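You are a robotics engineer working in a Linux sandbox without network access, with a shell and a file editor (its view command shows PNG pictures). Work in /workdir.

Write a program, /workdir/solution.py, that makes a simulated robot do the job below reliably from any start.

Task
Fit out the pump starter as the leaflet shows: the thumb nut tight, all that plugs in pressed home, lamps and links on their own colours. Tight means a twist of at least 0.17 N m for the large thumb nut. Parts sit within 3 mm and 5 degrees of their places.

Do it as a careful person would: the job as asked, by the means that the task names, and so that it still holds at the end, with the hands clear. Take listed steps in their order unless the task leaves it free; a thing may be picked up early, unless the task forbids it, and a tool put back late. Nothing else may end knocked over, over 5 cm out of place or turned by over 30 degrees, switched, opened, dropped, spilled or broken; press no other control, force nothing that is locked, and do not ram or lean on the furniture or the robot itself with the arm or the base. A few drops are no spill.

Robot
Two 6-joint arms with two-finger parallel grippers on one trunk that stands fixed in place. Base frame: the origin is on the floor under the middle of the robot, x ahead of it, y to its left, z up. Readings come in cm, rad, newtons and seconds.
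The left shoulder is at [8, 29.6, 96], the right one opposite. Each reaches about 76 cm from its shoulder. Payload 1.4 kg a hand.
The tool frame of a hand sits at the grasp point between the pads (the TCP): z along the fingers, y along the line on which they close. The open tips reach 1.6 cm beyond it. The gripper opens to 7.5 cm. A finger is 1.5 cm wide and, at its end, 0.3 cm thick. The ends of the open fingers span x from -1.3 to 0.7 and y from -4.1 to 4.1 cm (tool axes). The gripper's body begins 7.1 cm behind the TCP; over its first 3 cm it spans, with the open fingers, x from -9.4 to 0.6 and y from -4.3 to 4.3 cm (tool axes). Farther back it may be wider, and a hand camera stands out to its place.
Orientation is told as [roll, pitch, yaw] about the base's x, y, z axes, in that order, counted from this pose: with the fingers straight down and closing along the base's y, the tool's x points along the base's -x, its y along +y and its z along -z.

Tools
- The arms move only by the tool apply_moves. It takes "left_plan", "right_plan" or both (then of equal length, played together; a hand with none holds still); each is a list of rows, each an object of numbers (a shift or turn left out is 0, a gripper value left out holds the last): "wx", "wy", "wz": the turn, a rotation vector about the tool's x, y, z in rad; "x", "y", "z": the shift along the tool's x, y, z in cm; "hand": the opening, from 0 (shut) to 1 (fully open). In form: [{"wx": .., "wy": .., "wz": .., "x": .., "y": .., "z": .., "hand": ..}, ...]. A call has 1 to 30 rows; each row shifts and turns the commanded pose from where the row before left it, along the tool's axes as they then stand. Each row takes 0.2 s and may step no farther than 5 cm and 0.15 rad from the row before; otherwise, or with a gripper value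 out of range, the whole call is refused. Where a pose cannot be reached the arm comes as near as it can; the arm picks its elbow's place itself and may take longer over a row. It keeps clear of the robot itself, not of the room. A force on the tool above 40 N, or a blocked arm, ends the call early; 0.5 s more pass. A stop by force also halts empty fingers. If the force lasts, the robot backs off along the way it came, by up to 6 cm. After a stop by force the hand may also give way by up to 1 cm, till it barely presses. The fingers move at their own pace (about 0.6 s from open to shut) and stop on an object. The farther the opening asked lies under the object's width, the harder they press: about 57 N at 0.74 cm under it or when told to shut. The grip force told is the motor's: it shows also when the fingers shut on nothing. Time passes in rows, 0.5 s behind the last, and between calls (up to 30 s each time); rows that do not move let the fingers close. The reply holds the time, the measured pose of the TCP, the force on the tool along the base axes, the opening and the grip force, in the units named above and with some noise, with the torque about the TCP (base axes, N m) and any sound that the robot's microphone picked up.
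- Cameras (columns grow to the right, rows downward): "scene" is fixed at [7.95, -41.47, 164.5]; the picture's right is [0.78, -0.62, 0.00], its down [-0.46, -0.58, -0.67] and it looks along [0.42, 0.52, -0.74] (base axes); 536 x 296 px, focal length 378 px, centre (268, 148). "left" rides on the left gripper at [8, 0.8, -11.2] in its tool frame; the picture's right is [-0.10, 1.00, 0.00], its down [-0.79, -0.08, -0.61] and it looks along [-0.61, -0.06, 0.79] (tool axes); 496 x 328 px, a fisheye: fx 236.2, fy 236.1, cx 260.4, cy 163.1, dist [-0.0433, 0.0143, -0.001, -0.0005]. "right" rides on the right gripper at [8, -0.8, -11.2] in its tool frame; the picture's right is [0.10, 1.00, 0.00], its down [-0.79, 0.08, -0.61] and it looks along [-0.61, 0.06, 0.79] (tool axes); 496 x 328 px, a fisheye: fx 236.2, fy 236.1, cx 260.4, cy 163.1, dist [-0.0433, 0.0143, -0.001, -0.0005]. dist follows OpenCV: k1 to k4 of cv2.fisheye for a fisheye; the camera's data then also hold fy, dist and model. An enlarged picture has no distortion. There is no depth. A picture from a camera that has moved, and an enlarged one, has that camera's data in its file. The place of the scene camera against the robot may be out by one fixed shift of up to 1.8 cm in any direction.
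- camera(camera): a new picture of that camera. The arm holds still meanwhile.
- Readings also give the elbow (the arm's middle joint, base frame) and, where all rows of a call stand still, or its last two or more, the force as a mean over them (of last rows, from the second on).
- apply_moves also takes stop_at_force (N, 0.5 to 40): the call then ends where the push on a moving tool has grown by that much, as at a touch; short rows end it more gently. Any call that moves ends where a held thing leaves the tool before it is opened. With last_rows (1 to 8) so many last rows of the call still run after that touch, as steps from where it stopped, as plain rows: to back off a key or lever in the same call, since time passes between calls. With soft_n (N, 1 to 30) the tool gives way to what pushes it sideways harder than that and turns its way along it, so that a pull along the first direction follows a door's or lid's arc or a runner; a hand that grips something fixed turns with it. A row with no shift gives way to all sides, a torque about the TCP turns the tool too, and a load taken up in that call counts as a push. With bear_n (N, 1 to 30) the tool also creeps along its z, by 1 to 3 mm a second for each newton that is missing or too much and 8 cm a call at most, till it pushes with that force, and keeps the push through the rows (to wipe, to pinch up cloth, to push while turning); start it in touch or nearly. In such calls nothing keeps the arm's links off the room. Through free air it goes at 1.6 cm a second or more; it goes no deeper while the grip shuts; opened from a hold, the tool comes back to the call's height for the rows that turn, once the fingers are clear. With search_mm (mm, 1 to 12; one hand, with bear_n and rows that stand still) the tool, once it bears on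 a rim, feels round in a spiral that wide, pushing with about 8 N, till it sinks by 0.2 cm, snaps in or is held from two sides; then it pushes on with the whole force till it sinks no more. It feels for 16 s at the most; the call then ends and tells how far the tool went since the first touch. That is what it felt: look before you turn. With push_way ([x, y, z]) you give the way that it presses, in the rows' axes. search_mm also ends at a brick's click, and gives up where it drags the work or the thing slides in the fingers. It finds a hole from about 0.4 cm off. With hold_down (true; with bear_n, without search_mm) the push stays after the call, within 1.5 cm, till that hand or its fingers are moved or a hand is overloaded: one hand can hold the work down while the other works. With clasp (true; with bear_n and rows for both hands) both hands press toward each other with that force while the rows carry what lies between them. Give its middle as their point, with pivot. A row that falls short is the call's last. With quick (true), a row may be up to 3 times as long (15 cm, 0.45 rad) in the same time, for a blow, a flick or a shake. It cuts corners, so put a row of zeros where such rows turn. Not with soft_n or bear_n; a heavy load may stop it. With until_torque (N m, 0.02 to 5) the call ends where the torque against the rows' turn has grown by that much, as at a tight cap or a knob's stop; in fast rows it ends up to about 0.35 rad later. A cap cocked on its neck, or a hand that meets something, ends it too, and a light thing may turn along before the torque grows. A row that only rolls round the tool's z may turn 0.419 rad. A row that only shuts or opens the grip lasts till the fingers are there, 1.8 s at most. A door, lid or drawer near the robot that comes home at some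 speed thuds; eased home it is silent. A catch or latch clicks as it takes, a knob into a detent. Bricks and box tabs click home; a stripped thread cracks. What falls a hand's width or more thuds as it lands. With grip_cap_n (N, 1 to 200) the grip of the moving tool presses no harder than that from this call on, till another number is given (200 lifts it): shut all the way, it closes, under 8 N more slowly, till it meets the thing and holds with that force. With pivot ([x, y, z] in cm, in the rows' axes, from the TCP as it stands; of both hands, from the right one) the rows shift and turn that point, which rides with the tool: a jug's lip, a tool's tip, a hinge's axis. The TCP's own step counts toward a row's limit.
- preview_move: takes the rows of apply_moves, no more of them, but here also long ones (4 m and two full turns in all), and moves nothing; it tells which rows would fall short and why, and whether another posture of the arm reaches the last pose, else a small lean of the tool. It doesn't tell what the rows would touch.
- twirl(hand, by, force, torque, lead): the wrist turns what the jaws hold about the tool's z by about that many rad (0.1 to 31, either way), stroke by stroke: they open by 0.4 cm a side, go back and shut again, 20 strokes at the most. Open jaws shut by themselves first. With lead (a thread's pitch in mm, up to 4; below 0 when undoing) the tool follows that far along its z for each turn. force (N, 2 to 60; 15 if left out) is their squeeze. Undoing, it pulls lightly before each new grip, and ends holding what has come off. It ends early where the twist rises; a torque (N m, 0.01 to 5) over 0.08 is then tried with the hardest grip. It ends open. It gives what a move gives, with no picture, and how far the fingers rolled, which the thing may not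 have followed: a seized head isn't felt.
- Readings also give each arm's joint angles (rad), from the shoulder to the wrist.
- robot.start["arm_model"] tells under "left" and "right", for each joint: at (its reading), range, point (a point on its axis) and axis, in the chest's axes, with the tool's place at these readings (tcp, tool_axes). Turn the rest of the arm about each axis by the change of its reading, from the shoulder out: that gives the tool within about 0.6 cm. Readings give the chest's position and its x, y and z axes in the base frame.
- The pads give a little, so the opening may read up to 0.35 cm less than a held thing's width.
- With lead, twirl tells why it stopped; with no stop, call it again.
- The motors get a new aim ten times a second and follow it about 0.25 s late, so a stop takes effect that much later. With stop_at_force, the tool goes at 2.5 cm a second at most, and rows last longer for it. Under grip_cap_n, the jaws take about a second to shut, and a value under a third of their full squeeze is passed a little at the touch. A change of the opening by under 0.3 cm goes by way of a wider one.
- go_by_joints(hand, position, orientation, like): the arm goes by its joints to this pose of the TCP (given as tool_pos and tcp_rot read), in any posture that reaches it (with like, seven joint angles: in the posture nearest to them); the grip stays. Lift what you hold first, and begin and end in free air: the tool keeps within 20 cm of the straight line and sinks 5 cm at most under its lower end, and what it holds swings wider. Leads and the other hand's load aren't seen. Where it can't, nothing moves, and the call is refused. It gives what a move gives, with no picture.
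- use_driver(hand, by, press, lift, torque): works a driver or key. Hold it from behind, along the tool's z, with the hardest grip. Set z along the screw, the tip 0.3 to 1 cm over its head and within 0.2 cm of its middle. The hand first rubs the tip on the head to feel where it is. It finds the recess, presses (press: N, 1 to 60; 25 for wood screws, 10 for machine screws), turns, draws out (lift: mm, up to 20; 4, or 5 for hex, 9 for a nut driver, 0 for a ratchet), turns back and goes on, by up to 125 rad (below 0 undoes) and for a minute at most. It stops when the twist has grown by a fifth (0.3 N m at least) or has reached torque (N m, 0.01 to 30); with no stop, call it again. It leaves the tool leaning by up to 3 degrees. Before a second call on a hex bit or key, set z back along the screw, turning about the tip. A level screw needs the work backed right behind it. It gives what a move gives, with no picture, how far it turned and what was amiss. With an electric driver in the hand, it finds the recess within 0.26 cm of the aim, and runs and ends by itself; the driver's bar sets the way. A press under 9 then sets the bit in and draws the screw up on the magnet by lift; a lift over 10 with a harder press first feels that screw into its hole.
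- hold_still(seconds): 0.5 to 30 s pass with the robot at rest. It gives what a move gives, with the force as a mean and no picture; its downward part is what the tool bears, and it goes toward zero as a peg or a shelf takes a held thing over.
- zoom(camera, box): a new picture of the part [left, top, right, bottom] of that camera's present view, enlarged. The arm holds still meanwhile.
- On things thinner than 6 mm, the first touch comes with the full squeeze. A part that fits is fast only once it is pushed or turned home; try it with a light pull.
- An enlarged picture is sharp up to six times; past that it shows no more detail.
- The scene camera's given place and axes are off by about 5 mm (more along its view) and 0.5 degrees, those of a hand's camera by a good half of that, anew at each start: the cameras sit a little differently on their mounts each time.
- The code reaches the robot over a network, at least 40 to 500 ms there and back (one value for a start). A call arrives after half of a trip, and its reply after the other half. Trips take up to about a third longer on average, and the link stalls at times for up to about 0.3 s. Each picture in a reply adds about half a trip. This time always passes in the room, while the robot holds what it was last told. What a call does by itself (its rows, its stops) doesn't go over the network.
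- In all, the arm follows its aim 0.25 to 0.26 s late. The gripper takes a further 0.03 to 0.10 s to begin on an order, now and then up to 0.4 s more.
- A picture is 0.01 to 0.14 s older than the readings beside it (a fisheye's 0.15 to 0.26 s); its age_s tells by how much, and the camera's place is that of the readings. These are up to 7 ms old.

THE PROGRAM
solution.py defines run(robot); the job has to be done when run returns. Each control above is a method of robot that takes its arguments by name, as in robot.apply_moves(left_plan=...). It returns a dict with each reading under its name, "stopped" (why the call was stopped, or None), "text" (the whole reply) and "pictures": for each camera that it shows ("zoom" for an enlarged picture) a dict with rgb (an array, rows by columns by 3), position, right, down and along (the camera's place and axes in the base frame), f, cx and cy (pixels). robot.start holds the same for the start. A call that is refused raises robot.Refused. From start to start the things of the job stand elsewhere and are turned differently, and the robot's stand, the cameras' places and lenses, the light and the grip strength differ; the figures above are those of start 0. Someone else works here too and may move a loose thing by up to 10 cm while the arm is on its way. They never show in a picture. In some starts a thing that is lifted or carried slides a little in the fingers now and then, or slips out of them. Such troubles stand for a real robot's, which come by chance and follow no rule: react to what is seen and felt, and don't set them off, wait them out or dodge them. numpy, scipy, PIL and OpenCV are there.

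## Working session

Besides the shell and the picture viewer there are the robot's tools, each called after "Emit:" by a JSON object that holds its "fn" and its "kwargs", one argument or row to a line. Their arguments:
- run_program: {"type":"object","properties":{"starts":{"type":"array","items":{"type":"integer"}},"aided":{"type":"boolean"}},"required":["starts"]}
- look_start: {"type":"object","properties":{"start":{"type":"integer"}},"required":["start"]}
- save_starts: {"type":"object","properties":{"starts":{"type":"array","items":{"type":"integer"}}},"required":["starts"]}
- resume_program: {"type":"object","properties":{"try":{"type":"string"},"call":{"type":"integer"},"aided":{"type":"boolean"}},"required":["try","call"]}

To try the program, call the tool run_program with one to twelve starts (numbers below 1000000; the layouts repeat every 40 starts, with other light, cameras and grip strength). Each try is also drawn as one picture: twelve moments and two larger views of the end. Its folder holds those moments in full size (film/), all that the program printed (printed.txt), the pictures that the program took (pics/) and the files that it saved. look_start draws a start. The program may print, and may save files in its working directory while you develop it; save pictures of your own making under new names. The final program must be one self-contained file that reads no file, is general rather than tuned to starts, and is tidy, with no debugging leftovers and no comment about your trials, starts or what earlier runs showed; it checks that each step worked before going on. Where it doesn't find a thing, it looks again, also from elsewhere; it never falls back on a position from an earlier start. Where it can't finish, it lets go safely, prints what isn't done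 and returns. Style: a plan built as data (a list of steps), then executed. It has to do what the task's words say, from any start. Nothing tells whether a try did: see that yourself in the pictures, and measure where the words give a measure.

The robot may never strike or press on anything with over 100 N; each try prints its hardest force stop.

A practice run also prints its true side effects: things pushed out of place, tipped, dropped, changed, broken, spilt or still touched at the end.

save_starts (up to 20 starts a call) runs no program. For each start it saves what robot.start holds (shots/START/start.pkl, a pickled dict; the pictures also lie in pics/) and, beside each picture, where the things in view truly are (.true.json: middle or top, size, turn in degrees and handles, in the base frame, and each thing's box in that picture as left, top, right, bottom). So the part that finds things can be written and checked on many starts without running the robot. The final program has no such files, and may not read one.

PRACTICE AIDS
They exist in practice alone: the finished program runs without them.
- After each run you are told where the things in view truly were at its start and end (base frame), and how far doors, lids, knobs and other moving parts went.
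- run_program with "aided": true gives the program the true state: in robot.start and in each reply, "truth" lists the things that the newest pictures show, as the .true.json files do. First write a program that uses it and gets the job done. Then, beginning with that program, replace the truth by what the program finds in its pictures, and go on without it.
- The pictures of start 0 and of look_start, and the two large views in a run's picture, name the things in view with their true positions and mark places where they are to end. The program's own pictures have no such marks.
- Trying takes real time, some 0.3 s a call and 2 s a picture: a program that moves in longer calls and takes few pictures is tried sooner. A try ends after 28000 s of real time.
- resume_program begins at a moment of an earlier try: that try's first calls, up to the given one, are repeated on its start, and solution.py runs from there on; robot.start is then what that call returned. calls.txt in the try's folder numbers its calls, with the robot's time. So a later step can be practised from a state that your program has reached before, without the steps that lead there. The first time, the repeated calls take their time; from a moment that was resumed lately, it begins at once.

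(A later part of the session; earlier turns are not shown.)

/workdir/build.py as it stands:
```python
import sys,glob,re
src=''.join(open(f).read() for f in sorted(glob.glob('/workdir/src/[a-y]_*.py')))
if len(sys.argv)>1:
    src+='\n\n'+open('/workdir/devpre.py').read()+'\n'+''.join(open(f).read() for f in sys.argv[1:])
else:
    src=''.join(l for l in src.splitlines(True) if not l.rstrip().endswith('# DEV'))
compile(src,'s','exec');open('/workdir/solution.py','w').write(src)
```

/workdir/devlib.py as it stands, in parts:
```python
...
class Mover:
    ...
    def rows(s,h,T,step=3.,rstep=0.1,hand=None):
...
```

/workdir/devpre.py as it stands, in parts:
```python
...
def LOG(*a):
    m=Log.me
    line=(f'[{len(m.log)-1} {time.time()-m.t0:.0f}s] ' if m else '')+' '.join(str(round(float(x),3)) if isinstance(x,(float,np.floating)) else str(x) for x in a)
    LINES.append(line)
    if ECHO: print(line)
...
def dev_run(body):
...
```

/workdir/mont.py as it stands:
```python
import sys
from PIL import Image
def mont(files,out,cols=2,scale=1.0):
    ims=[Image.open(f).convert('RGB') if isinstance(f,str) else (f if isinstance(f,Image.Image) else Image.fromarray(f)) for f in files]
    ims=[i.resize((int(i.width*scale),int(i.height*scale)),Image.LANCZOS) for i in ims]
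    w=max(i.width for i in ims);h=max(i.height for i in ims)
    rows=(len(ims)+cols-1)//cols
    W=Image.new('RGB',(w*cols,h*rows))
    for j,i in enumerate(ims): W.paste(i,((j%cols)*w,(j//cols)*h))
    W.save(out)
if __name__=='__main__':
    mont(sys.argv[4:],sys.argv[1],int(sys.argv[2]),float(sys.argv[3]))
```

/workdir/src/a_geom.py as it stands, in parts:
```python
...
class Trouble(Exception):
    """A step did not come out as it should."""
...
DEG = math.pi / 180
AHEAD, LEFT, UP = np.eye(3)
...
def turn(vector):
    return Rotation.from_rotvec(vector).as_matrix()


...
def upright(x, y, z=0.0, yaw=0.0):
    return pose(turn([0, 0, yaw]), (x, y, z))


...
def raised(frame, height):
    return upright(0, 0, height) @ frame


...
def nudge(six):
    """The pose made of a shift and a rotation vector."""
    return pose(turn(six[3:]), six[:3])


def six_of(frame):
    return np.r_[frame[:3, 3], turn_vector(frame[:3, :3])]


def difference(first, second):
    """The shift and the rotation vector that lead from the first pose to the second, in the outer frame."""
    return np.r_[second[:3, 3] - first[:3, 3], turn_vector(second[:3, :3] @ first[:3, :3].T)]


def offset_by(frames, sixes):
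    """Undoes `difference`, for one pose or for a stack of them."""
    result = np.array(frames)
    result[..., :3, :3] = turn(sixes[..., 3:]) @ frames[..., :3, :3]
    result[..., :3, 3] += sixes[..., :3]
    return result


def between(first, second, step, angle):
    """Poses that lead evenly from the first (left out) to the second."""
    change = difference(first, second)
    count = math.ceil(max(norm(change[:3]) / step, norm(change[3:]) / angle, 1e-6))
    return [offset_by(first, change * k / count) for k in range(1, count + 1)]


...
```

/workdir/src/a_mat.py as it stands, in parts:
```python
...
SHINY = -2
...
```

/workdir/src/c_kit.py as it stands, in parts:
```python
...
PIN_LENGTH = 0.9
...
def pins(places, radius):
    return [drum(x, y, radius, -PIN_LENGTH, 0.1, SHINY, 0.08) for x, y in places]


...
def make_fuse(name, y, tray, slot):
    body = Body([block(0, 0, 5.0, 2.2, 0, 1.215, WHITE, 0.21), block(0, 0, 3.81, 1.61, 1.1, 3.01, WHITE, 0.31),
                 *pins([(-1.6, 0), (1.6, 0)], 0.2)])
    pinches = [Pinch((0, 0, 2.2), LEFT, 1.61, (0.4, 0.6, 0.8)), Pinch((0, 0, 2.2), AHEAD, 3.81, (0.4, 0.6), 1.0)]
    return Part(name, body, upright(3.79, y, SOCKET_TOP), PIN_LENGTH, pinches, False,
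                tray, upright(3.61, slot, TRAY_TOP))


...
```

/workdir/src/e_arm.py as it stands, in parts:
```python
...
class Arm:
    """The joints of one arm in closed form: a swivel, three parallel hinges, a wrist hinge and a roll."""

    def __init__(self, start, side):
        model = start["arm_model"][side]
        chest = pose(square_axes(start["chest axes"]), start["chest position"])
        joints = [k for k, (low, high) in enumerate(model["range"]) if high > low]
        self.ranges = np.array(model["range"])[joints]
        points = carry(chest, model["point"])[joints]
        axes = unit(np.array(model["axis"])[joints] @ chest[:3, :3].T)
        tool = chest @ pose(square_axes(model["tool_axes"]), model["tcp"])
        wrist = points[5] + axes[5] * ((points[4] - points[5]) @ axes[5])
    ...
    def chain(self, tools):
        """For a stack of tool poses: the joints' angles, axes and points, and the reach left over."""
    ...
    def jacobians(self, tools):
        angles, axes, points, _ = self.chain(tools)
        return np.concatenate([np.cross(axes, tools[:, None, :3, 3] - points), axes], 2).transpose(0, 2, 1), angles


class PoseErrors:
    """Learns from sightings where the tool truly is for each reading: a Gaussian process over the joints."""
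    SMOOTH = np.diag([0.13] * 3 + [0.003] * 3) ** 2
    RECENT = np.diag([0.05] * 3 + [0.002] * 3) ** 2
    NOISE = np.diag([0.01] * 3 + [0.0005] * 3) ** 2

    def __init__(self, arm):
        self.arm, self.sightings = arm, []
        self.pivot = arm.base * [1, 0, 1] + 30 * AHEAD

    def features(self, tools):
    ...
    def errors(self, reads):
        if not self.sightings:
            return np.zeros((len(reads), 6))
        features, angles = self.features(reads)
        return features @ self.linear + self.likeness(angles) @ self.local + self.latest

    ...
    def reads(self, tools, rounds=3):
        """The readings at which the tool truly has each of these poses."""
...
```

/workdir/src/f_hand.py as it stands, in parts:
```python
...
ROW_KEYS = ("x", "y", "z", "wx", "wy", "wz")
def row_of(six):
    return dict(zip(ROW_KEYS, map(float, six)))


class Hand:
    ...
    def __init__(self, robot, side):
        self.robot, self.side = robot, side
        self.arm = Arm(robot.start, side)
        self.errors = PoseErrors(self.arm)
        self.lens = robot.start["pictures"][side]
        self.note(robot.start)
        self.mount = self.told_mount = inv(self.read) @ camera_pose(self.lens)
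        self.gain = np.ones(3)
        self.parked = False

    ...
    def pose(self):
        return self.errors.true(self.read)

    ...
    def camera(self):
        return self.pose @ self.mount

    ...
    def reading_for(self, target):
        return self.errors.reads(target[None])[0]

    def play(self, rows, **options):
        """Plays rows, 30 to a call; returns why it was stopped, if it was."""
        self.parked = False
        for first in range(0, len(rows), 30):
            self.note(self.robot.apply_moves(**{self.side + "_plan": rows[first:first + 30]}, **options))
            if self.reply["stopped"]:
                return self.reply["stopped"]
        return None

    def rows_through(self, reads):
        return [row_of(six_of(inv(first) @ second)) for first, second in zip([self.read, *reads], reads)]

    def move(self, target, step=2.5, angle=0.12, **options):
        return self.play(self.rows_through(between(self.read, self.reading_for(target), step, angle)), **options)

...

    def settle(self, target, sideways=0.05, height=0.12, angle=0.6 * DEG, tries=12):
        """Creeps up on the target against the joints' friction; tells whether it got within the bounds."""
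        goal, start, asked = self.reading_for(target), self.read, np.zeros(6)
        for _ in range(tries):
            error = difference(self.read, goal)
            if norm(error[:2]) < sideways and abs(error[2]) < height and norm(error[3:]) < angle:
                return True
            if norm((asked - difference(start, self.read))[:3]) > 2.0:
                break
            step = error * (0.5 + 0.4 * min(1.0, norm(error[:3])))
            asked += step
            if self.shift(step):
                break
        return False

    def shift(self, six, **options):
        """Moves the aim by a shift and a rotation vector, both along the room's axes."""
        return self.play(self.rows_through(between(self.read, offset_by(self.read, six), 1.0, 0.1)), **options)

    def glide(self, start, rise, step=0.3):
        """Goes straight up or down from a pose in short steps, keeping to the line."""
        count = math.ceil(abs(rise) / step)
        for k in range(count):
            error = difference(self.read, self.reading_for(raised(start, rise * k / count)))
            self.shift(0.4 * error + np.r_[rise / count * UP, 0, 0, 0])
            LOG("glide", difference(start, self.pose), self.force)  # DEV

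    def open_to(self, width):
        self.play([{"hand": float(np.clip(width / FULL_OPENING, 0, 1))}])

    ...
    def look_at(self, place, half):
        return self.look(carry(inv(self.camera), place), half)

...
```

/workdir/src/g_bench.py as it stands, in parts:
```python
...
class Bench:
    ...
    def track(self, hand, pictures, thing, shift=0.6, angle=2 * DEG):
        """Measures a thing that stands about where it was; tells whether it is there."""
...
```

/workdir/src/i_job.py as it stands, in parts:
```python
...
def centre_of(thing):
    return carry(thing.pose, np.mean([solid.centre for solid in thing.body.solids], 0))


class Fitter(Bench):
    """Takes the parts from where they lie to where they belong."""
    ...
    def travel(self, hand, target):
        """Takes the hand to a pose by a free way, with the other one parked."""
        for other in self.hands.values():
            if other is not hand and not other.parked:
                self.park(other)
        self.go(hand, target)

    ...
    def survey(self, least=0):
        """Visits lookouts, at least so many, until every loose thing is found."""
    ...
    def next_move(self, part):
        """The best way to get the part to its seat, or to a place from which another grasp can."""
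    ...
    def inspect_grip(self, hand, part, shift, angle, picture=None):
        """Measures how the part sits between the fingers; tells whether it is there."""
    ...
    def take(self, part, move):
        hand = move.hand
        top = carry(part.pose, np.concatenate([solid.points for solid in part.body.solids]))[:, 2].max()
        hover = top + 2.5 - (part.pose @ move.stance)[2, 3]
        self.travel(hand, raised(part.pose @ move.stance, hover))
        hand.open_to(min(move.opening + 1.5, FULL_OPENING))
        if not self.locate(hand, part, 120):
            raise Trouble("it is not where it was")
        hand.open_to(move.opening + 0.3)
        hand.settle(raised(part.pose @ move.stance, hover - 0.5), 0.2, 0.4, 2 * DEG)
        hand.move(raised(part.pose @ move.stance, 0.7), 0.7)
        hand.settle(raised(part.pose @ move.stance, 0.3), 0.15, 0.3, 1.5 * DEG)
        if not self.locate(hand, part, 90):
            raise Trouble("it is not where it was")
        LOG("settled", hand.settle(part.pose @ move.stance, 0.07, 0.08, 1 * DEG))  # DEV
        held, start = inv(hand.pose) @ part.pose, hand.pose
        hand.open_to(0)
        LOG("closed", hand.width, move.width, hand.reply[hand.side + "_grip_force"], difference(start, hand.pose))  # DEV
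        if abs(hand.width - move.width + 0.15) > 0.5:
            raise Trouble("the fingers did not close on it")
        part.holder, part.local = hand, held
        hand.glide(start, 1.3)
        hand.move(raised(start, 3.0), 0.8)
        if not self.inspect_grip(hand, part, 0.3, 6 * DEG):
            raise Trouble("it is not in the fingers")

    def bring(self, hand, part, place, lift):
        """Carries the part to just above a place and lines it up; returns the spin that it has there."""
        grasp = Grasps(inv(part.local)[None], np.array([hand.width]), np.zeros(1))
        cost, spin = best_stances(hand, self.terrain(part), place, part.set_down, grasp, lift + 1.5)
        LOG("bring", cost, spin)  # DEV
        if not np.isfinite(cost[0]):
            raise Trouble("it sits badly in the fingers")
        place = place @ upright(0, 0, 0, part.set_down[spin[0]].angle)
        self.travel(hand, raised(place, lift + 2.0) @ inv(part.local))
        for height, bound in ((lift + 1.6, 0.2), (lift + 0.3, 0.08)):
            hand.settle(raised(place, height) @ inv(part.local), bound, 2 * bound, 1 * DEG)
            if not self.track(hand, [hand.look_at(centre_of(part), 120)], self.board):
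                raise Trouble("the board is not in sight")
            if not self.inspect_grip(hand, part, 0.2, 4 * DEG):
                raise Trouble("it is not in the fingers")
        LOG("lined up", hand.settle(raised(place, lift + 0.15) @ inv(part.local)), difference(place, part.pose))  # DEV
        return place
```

View /workdir/v/a.png

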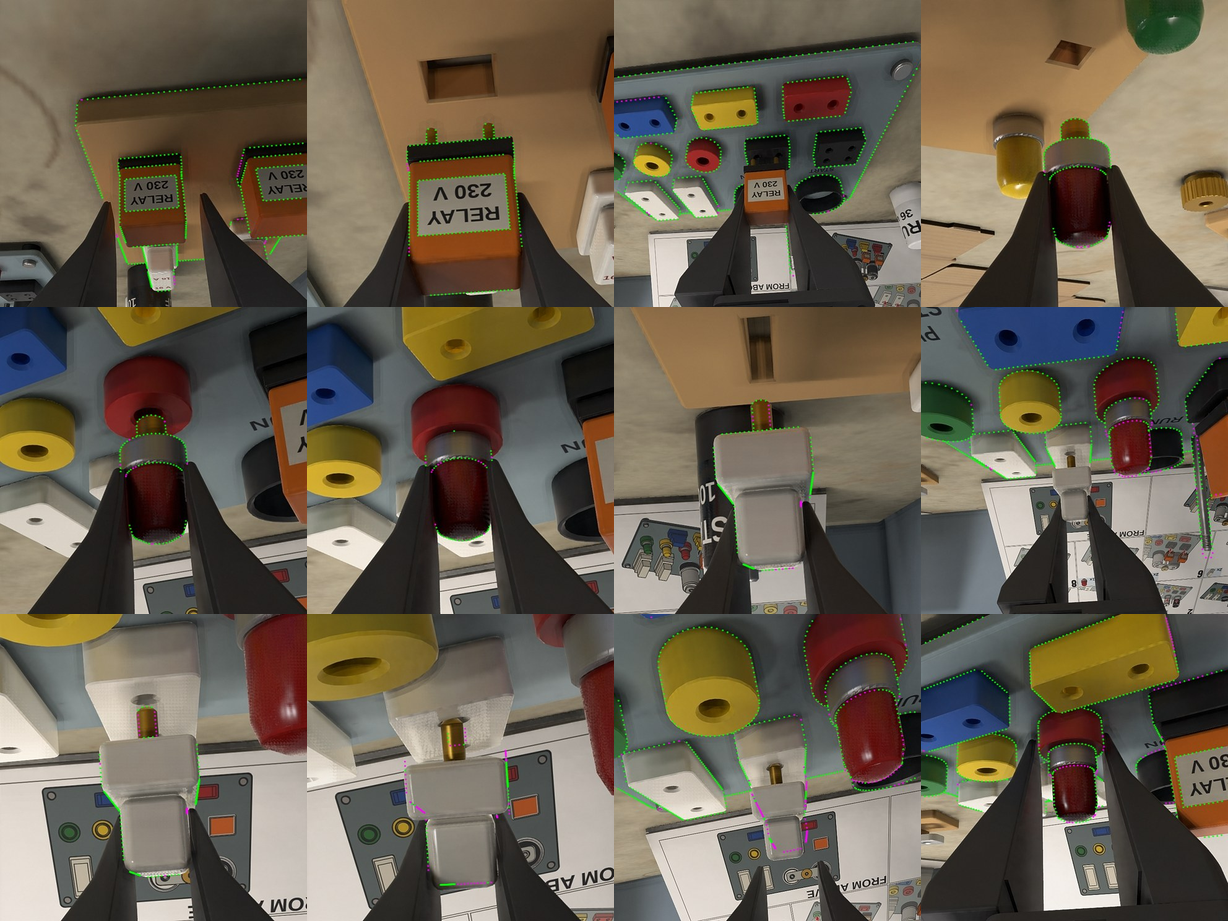

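```bash
cd /workdir
python - <<'E'
s=open('/workdir/src/e_arm.py').read()
s=s.replace('''

class PoseErrors:''','''
    def bent(self, tool, changes):
        """The tool's pose once each joint has turned on by so much."""
        _, axes, points, _ = self.chain(tool[None])
        for rotation, point in zip(turn(axes[0] * changes[:, None])[::-1], points[0, ::-1]):
            tool = pose(rotation, point - rotation @ point) @ tool
        return tool

    def give(self, tool, point, force, torque=(0, 0, 0)):
        """How far each soft joint must be aimed ahead to push with a force (N) at a point, and a torque (N cm)."""
        wrench = np.r_[force, np.cross(point - tool[:3, 3], force) + torque]
        return self.jacobians(tool[None])[0][0].T @ wrench / self.STIFFNESS


class PoseErrors:''')
s=s.replace('''a wrist hinge and a roll."""
''','''a wrist hinge and a roll."""
    STIFFNESS = np.array([8000, 8000, 8000, 1000, 1000, 1000])
''')
open('/workdir/src/e_arm.py','w').write(s)
s=open('/workdir/src/f_hand.py').read()
s=s.replace('''        self.gain = np.ones(3)
''','''        self.aim, self.gain = self.read, np.ones(3)
''')
s=s.replace('''            if self.reply["stopped"]:
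                return self.reply["stopped"]
''','''            if self.reply["stopped"]:
                self.aim = self.read
                return self.reply["stopped"]
            for row in rows[first:first + 30]:
                self.aim = self.aim @ nudge([row.get(key, 0.0) for key in ROW_KEYS])
''')
s=s.replace('''    def rows_through(self, reads):
        return [row_of(six_of(inv(first) @ second)) for first, second in zip([self.read, *reads], reads)]

''','''    def aim_at(self, aims, **options):
        return self.play([row_of(six_of(inv(first) @ second)) for first, second in zip([self.aim, *aims], aims)], **options)

    def shift(self, six, step=1.0, **options):
        """Moves the aim by a shift and a rotation vector, both along the room's axes."""
        return self.aim_at(between(self.aim, offset_by(self.aim, six), step, 0.12), **options)

''')
a=s.index('    def move(self');b=s.index('    def settle')
s=s[:a]+'''    def move(self, target, step=1.0, **options):
        return self.shift(difference(self.read, self.reading_for(target)), step, **options)

    def follow(self, route):
        """Passes through the poses, resting a moment at each so as not to cut the corners."""
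        tools = [tool for pair in zip([self.pose, *route], route) for tool in between(*pair, 2.5, 0.12) + [pair[1]]]
        lead = difference(self.read, self.aim)
        return self.aim_at(offset_by(self.errors.reads(np.array(tools)), np.linspace(lead, 0 * lead, len(tools))))

'''+s[b:]
a=s.index('    def shift(self, six, **options)');b=s.index('    def glide')
s=s[:a]+s[b:]
s=s.replace('''    def open_to(''','''    def shoulder_way(self):
        """Where the tool goes for each cm that the shoulder alone lowers it."""
        way = self.arm.jacobians(self.read[None])[0][0, :3, 1]
        return way / -way[2]

    def lower(self, depth):
        """Sinks by the shoulder alone, the other joints staying stuck, until it is that deep or is held up."""
        floor = self.read[2, 3] - depth
        for _ in range(8):
            if self.read[2, 3] < floor:
                break
            self.aim_at([self.arm.bent(self.aim, np.array([0, 0.007, 0, 0, 0, 0]))])
            LOG("lower", self.read[2, 3] - floor, self.force)  # DEV

    def bear(self, base, point, force, torque=(0, 0, 0)):
        """Aims so far beyond `base`, an aim that exerts nothing, that the tool pushes with this force."""
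        aim = self.arm.bent(base, self.arm.give(self.read, point, force, torque))
        return self.aim_at(between(self.aim, aim, 1.2, 0.05))

    def open_to(''')
open('/workdir/src/f_hand.py','w').write(s)
s=open('/workdir/src/i_job.py').read()
a=s.index('        self.travel(hand, raised(place, lift + 2.0)')
s=s[:a]+'''        self.travel(hand, raised(place, lift + 2.0) @ inv(part.local))
        self.sight(hand, part)
        return place

    def sight(self, hand, part, closely=False):
        """Measures the held part against the board."""
        picture = hand.look_at(centre_of(part), 115)
        if not self.track(hand, [picture], self.board):
            raise Trouble("the board is not in sight")
        if not self.inspect_grip(hand, part, 0.2, 4 * DEG, None if closely else picture):
            raise Trouble("it is not in the fingers")

    def plug(self, hand, part, place, most):
        def entry(height):
            return upright(*(-height * hand.shoulder_way())) @ raised(place, part.travel - 0.05) @ inv(part.local)

        hand.settle(entry(0.5), 0.15, 0.25, 1.5 * DEG)
        self.sight(hand, part, True)
        LOG("lined up", hand.settle(entry(0.25), 0.07, 0.15, 0.8 * DEG), difference(place, part.pose))  # DEV
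        lead = difference(hand.read, hand.aim)
        hand.lower(part.pose[2, 3] - place[2, 3] - part.travel + 0.15)
        LOG("lowered", difference(place, part.pose))  # DEV
        for force in range(4, most + 1, 4):
            base = offset_by(hand.reading_for(raised(place, part.pose[2, 3] - place[2, 3]) @ inv(part.local)), lead)
            hand.bear(base, (hand.read @ part.local)[:3, 3], -force * UP)
            LOG("press", force, difference(place, part.pose), hand.force, hand.reply[hand.side + "_torque"])  # DEV
            if "snap" in hand.reply["text"]:
                break
        hand.bear(offset_by(hand.read, lead), hand.read[:3, 3], 0 * UP)
        LOG("eased", difference(place, part.pose))  # DEV
        self.sight(hand, part)
        LOG("at", difference(place, part.pose))  # DEV
'''
s=s.replace("        hand.settle(raised(part.pose @ move.stance, hover - 0.5), 0.2, 0.4, 2 * DEG)\n","        hand.settle(raised(part.pose @ move.stance, hover - 0.5), 0.3, 0.8, 2 * DEG)\n")
s=s.replace("move.stance, 0.3), 0.15, 0.3, 1.5 * DEG)","move.stance, 0.3), 0.25, 0.4, 2 * DEG)").replace("0.07, 0.08, 1 * DEG","0.1, 0.1, 1 * DEG")
open('/workdir/src/i_job.py','w').write(s)
s=open('/workdir/src/c_kit.py').read()
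s=s.replace("-PIN_LENGTH, 0.1, SHINY, 0.08)","-PIN_LENGTH, 0.1, BRASS, 0.04)").replace("(1.6, 0)], 0.2)","(1.6, 0)], 0.17)")
open('/workdir/src/c_kit.py','w').write(s)
E
cat > x1.py <<'E'
def body(r):
    f=Fitter(r); f.survey(4)
    for name in ('run capacitor','start capacitor','first fuse carrier','second fuse carrier','green lamp','blue link'):
        part=f.things[name]; move=f.next_move(part); hand=move.hand
        f.take(part,move); place=f.bring(hand,part,move.place,part.travel)
        f.plug(hand,part,place,12 if 'cap' in name else 24)
        hand.open_to(move.width+1.0); LOG('opened',difference(place,part.pose))
        part.holder,part.local=f.board,part.seat
        hand.move(raised(hand.pose,4),0.8)
        picture=hand.look_at(centre_of(part),90)
        f.track(hand,[picture],f.board)
        fit=f.fit(hand,[picture],part,part.pose,0.3,4*DEG); LOG('seated?',fit.quality,fit.count,difference(part.pose,hand.camera@fit.pose))
run=dev_run(body)
E
python build.py x1.py
```

```text
(no output)
```

Emit:
{"fn": "run_program", "kwargs": {
  "starts": [1,2]
}}

```text
start 1: the program ran to its end; ended at 55 s after 26 calls; force stops 0; side effects: none; picture: runs/010_start1/film.png
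truly, at the start (base frame, cm): start capacitor middle [59.9, 27.9, 77.6], turned -93.0 degrees; run capacitor middle [69.0, 26.8, 77.6], turned -87.0 degrees; capacitor strap middle [69.1, -15.7, 76.0], turned -108.0 degrees; fuse carrier middle [50.1, 34.4, 76.5], turned -86.0 degrees; plug-in relay middle [42.4, 33.8, 76.7], turned -86.0 degrees; fuse carrier middle [50.5, 28.8, 76.5], turned -86.0 degrees; plug-in relay middle [42.8, 28.2, 76.7], turned -86.0 degrees; red pilot lamp middle [47.1, -10.0, 76.3], turned -77.0 degrees; red link plug middle [42.3, -15.8, 76.2], turned -77.0 degrees; yellow pilot lamp middle [48.1, -14.3, 76.3], turned -77.0 degrees; yellow link plug middle [40.3, -6.8, 76.2], turned -77.0 degrees; green pilot lamp middle [46.2, -5.7, 76.3], turned -77.0 degrees; blue link plug middle [41.3, -11.3, 76.2], turned -77.0 degrees; large thumb nut middle [60.7, -16.1, 74.7], turned -85.0 degrees; brown mailer left front ear middle [41.8, -39.5, 74.1], turned to -0.0 degrees (shut 90.0, open 0.0); fuse block middle [46.7, 31.3, 74.7], turned -86.0 degrees
truly, at the end (base frame, cm): start capacitor middle [59.9, 27.9, 77.6], turned -93.0 degrees; run capacitor middle [69.0, 26.8, 77.6], turned -87.0 degrees; capacitor strap middle [69.1, -15.7, 76.0], turned -108.0 degrees; fuse carrier middle [50.1, 34.4, 76.5], turned -86.0 degrees; plug-in relay middle [42.4, 33.8, 76.7], turned -86.0 degrees; fuse carrier middle [50.5, 28.8, 76.5], turned -86.0 degrees; plug-in relay middle [42.8, 28.2, 76.7], turned -86.0 degrees; red pilot lamp middle [47.1, -10.0, 76.3], turned -77.0 degrees; red link plug middle [42.3, -15.8, 76.2], turned -77.0 degrees; yellow pilot lamp middle [48.1, -14.3, 76.3], turned -77.0 degrees; yellow link plug middle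 [40.3, -6.8, 76.2], turned -77.0 degrees; green pilot lamp middle [46.2, -5.7, 76.3], turned -77.0 degrees; blue link plug middle [41.3, -11.3, 76.2], turned -77.0 degrees; large thumb nut middle [60.7, -16.1, 74.7], turned -85.0 degrees; pump starter leaflet middle [85.9, 12.5, 87.3], turned -94.0 degrees; fuse block middle [46.7, 31.3, 74.7], turned -86.0 degrees
truly, parts that move: brown mailer left front ear turns from 90 (shut) to 0 (open) degrees: -0 at the start, -0 to -0 on the way, -0 at the end; brown mailer left inner wall turns from 90 (shut) to 0 (open) degrees: 0 at the start, 0 to 0 on the way, 0 at the end
Traceback (most recent call last):
  File "solution.py", line 1469, in run
    try: body(r)
         ~~~~^^^
  File "solution.py", line 1479, in body
    f.take(part,move); place=f.bring(hand,part,move.place,part.travel)
    ~~~~~~^^^^^^^^^^^
  File "solution.py", line 1364, in take
    raise Trouble("it is not where it was")
<run_path>.Trouble: it is not where it was

start 2: the program ran to its end; ended at 70 s after 41 calls; force stops 0; side effects: ps run is still touched; picture: runs/010_start2/film.png
truly, at the start (base frame, cm): start capacitor middle [58.1, 38.5, 77.6], turned -73.0 degrees; run capacitor middle [65.7, 31.8, 77.6], turned -104.0 degrees; capacitor strap middle [66.7, -9.9, 76.0], turned -115.0 degrees; fuse carrier middle [50.7, 29.8, 76.5], turned -55.0 degrees; plug-in relay middle [44.3, 25.4, 76.7], turned -55.0 degrees; fuse carrier middle [53.9, 25.2, 76.5], turned -55.0 degrees; plug-in relay middle [47.5, 20.8, 76.7], turned -55.0 degrees; red pilot lamp middle [52.7, -15.4, 76.3], turned -86.0 degrees; red link plug middle [47.1, -20.4, 76.2], turned -86.0 degrees; yellow pilot lamp middle [53.1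, -19.8, 76.3], turned -86.0 degrees; yellow link plug middle [46.4, -11.3, 76.2], turned -86.0 degrees; green pilot lamp middle [52.4, -11.0, 76.3], turned -86.0 degrees; blue link plug middle [46.8, -15.9, 76.2], turned -86.0 degrees; large thumb nut middle [59.3, -8.6, 74.7], turned -105.0 degrees; fuse block middle [49.4, 25.5, 74.7], turned -55.0 degrees; lamp block middle [49.8, -15.6, 74.7], turned -86.0 degrees
truly, at the end (base frame, cm): start capacitor middle [58.1, 38.5, 77.6], turned -73.0 degrees; run capacitor middle [65.5, 31.9, 80.0], turned -104.0 degrees; capacitor strap middle [66.7, -9.9, 76.0], turned -115.0 degrees; fuse carrier middle [50.7, 29.8, 76.5], turned -55.0 degrees; plug-in relay middle [44.3, 25.4, 76.7], turned -55.0 degrees; fuse carrier middle [53.9, 25.2, 76.5], turned -55.0 degrees; plug-in relay middle [47.5, 20.8, 76.7], turned -55.0 degrees; red pilot lamp middle [52.7, -15.4, 76.3], turned -86.0 degrees; red link plug middle [47.1, -20.4, 76.2], turned -86.0 degrees; yellow pilot lamp middle [53.1, -19.8, 76.3], turned -86.0 degrees; yellow link plug middle [46.4, -11.3, 76.2], turned -86.0 degrees; green pilot lamp middle [52.4, -11.0, 76.3], turned -86.0 degrees; blue link plug middle [46.8, -15.9, 76.2], turned -86.0 degrees; large thumb nut middle [59.3, -8.6, 74.7], turned -105.0 degrees; fuse block middle [49.4, 25.5, 74.7], turned -55.0 degrees; brown mailer left front ear middle [41.8, -39.5, 74.1], turned to -0.0 degrees (shut 90.0, open 0.0)
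truly, parts that move: brown mailer left front ear turns from 90 (shut) to 0 (open) degrees: -0 at the start, -0 to -0 on the way, -0 at the end; brown mailer left inner wall turns from 90 (shut) to 0 (open) degrees: 0 at the start, 0 to 0 on the way, 0 at the end
Traceback (most recent call last):
  File "solution.py", line 1469, in run
    try: body(r)
         ~~~~^^^
  File "solution.py", line 1479, in body
    f.take(part,move); place=f.bring(hand,part,move.place,part.travel)
    ~~~~~~^^^^^^^^^^^
  File "solution.py", line 1381, in take
    raise Trouble("it is not in the fingers")
<run_path>.Trouble: it is not in the fingers
```

```bash
cd /workdir && tail -n +22 runs/010_start1/lines.txt | cut -c1-220 | head -20; tail -n +28 runs/010_start2/lines.txt | cut -c1-220|head -24;  python mont.py v/a.png 3 0.8 $(ls runs/010_start1/fit_*|tail -2) $(ls runs/010_start2/fit_*|tail -3)
```

```text
[20 51s] path right 1 0.8
[22 54s] track right board 0.95 168 [ 0.112  0.172 -0.067  0.004  0.003  0.007]
[22 55s] direct run capacitor 2.42
[22 55s] path right 1 0.75
[23 57s] path left 1 1.21
[26 62s] track left run capacitor 0.24 11 [-0.325  0.184 -0.309  0.002 -0.002 -0.   ]
[26 62s] track left run capacitor 0.24 11 [-0.419  0.185 -0.295  0.002  0.001  0.   ]
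[26 62s] Traceback (most recent call last):
  File "solution.py", line 1469, in run
    try: body(r)
         ~~~~^^^
  File "solution.py", line 1479, in body
    f.take(part,move); place=f.bring(hand,part,move.place,part.travel)
    ~~~~~~^^^^^^^^^^^
  File "solution.py", line 1364, in take
    raise Trouble("it is not where it was")
<run_path>.Trouble: it is not where it was

[32 66s] track left run capacitor 0.63 82 [ 0.028 -0.24  -0.098  0.006 -0.008  0.001]
[33 67s] settled True
[34 68s] closed 3.4 3.5 53.1 [ 0.01  -0.041 -0.     0.     0.    -0.002]
[35 69s] glide [ 0.01  -0.02   0.03   0.     0.    -0.002] [-0.7  0.4  0.6]
[36 70s] glide [ 0.01  -0.051  0.04   0.001 -0.    -0.001] [ 0.4  0.7 -0.8]
[37 71s] glide [-0.    -0.031  0.05   0.001 -0.    -0.001] [ 1.   0.5 -0.9]
[38 72s] glide [-0.263 -0.068  0.101 -0.001  0.014 -0.003] [ 0.9  0.3 -2. ]
[39 73s] glide [-0.721 -0.125  0.206 -0.003  0.039 -0.001] [ 2.2  0.1 -2.1]
[41 76s] grip run capacitor 0.5 67 [ 0.003  0.067  0.026 -0.003  0.012 -0.002] sd [0.053 0.041 0.015 0.008 0.01  0.026]
[41 76s] Traceback (most recent call last):
  File "solution.py", line 1469, in run
    try: body(r)
         ~~~~^^^
  File "solution.py", line 1479, in body
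    f.take(part,move); place=f.bring(hand,part,move.place,part.travel)
    ~~~~~~^^^^^^^^^^^
  File "solution.py", line 1381, in take
    raise Trouble("it is not in the fingers")
<run_path>.Trouble: it is not in the fingers
```

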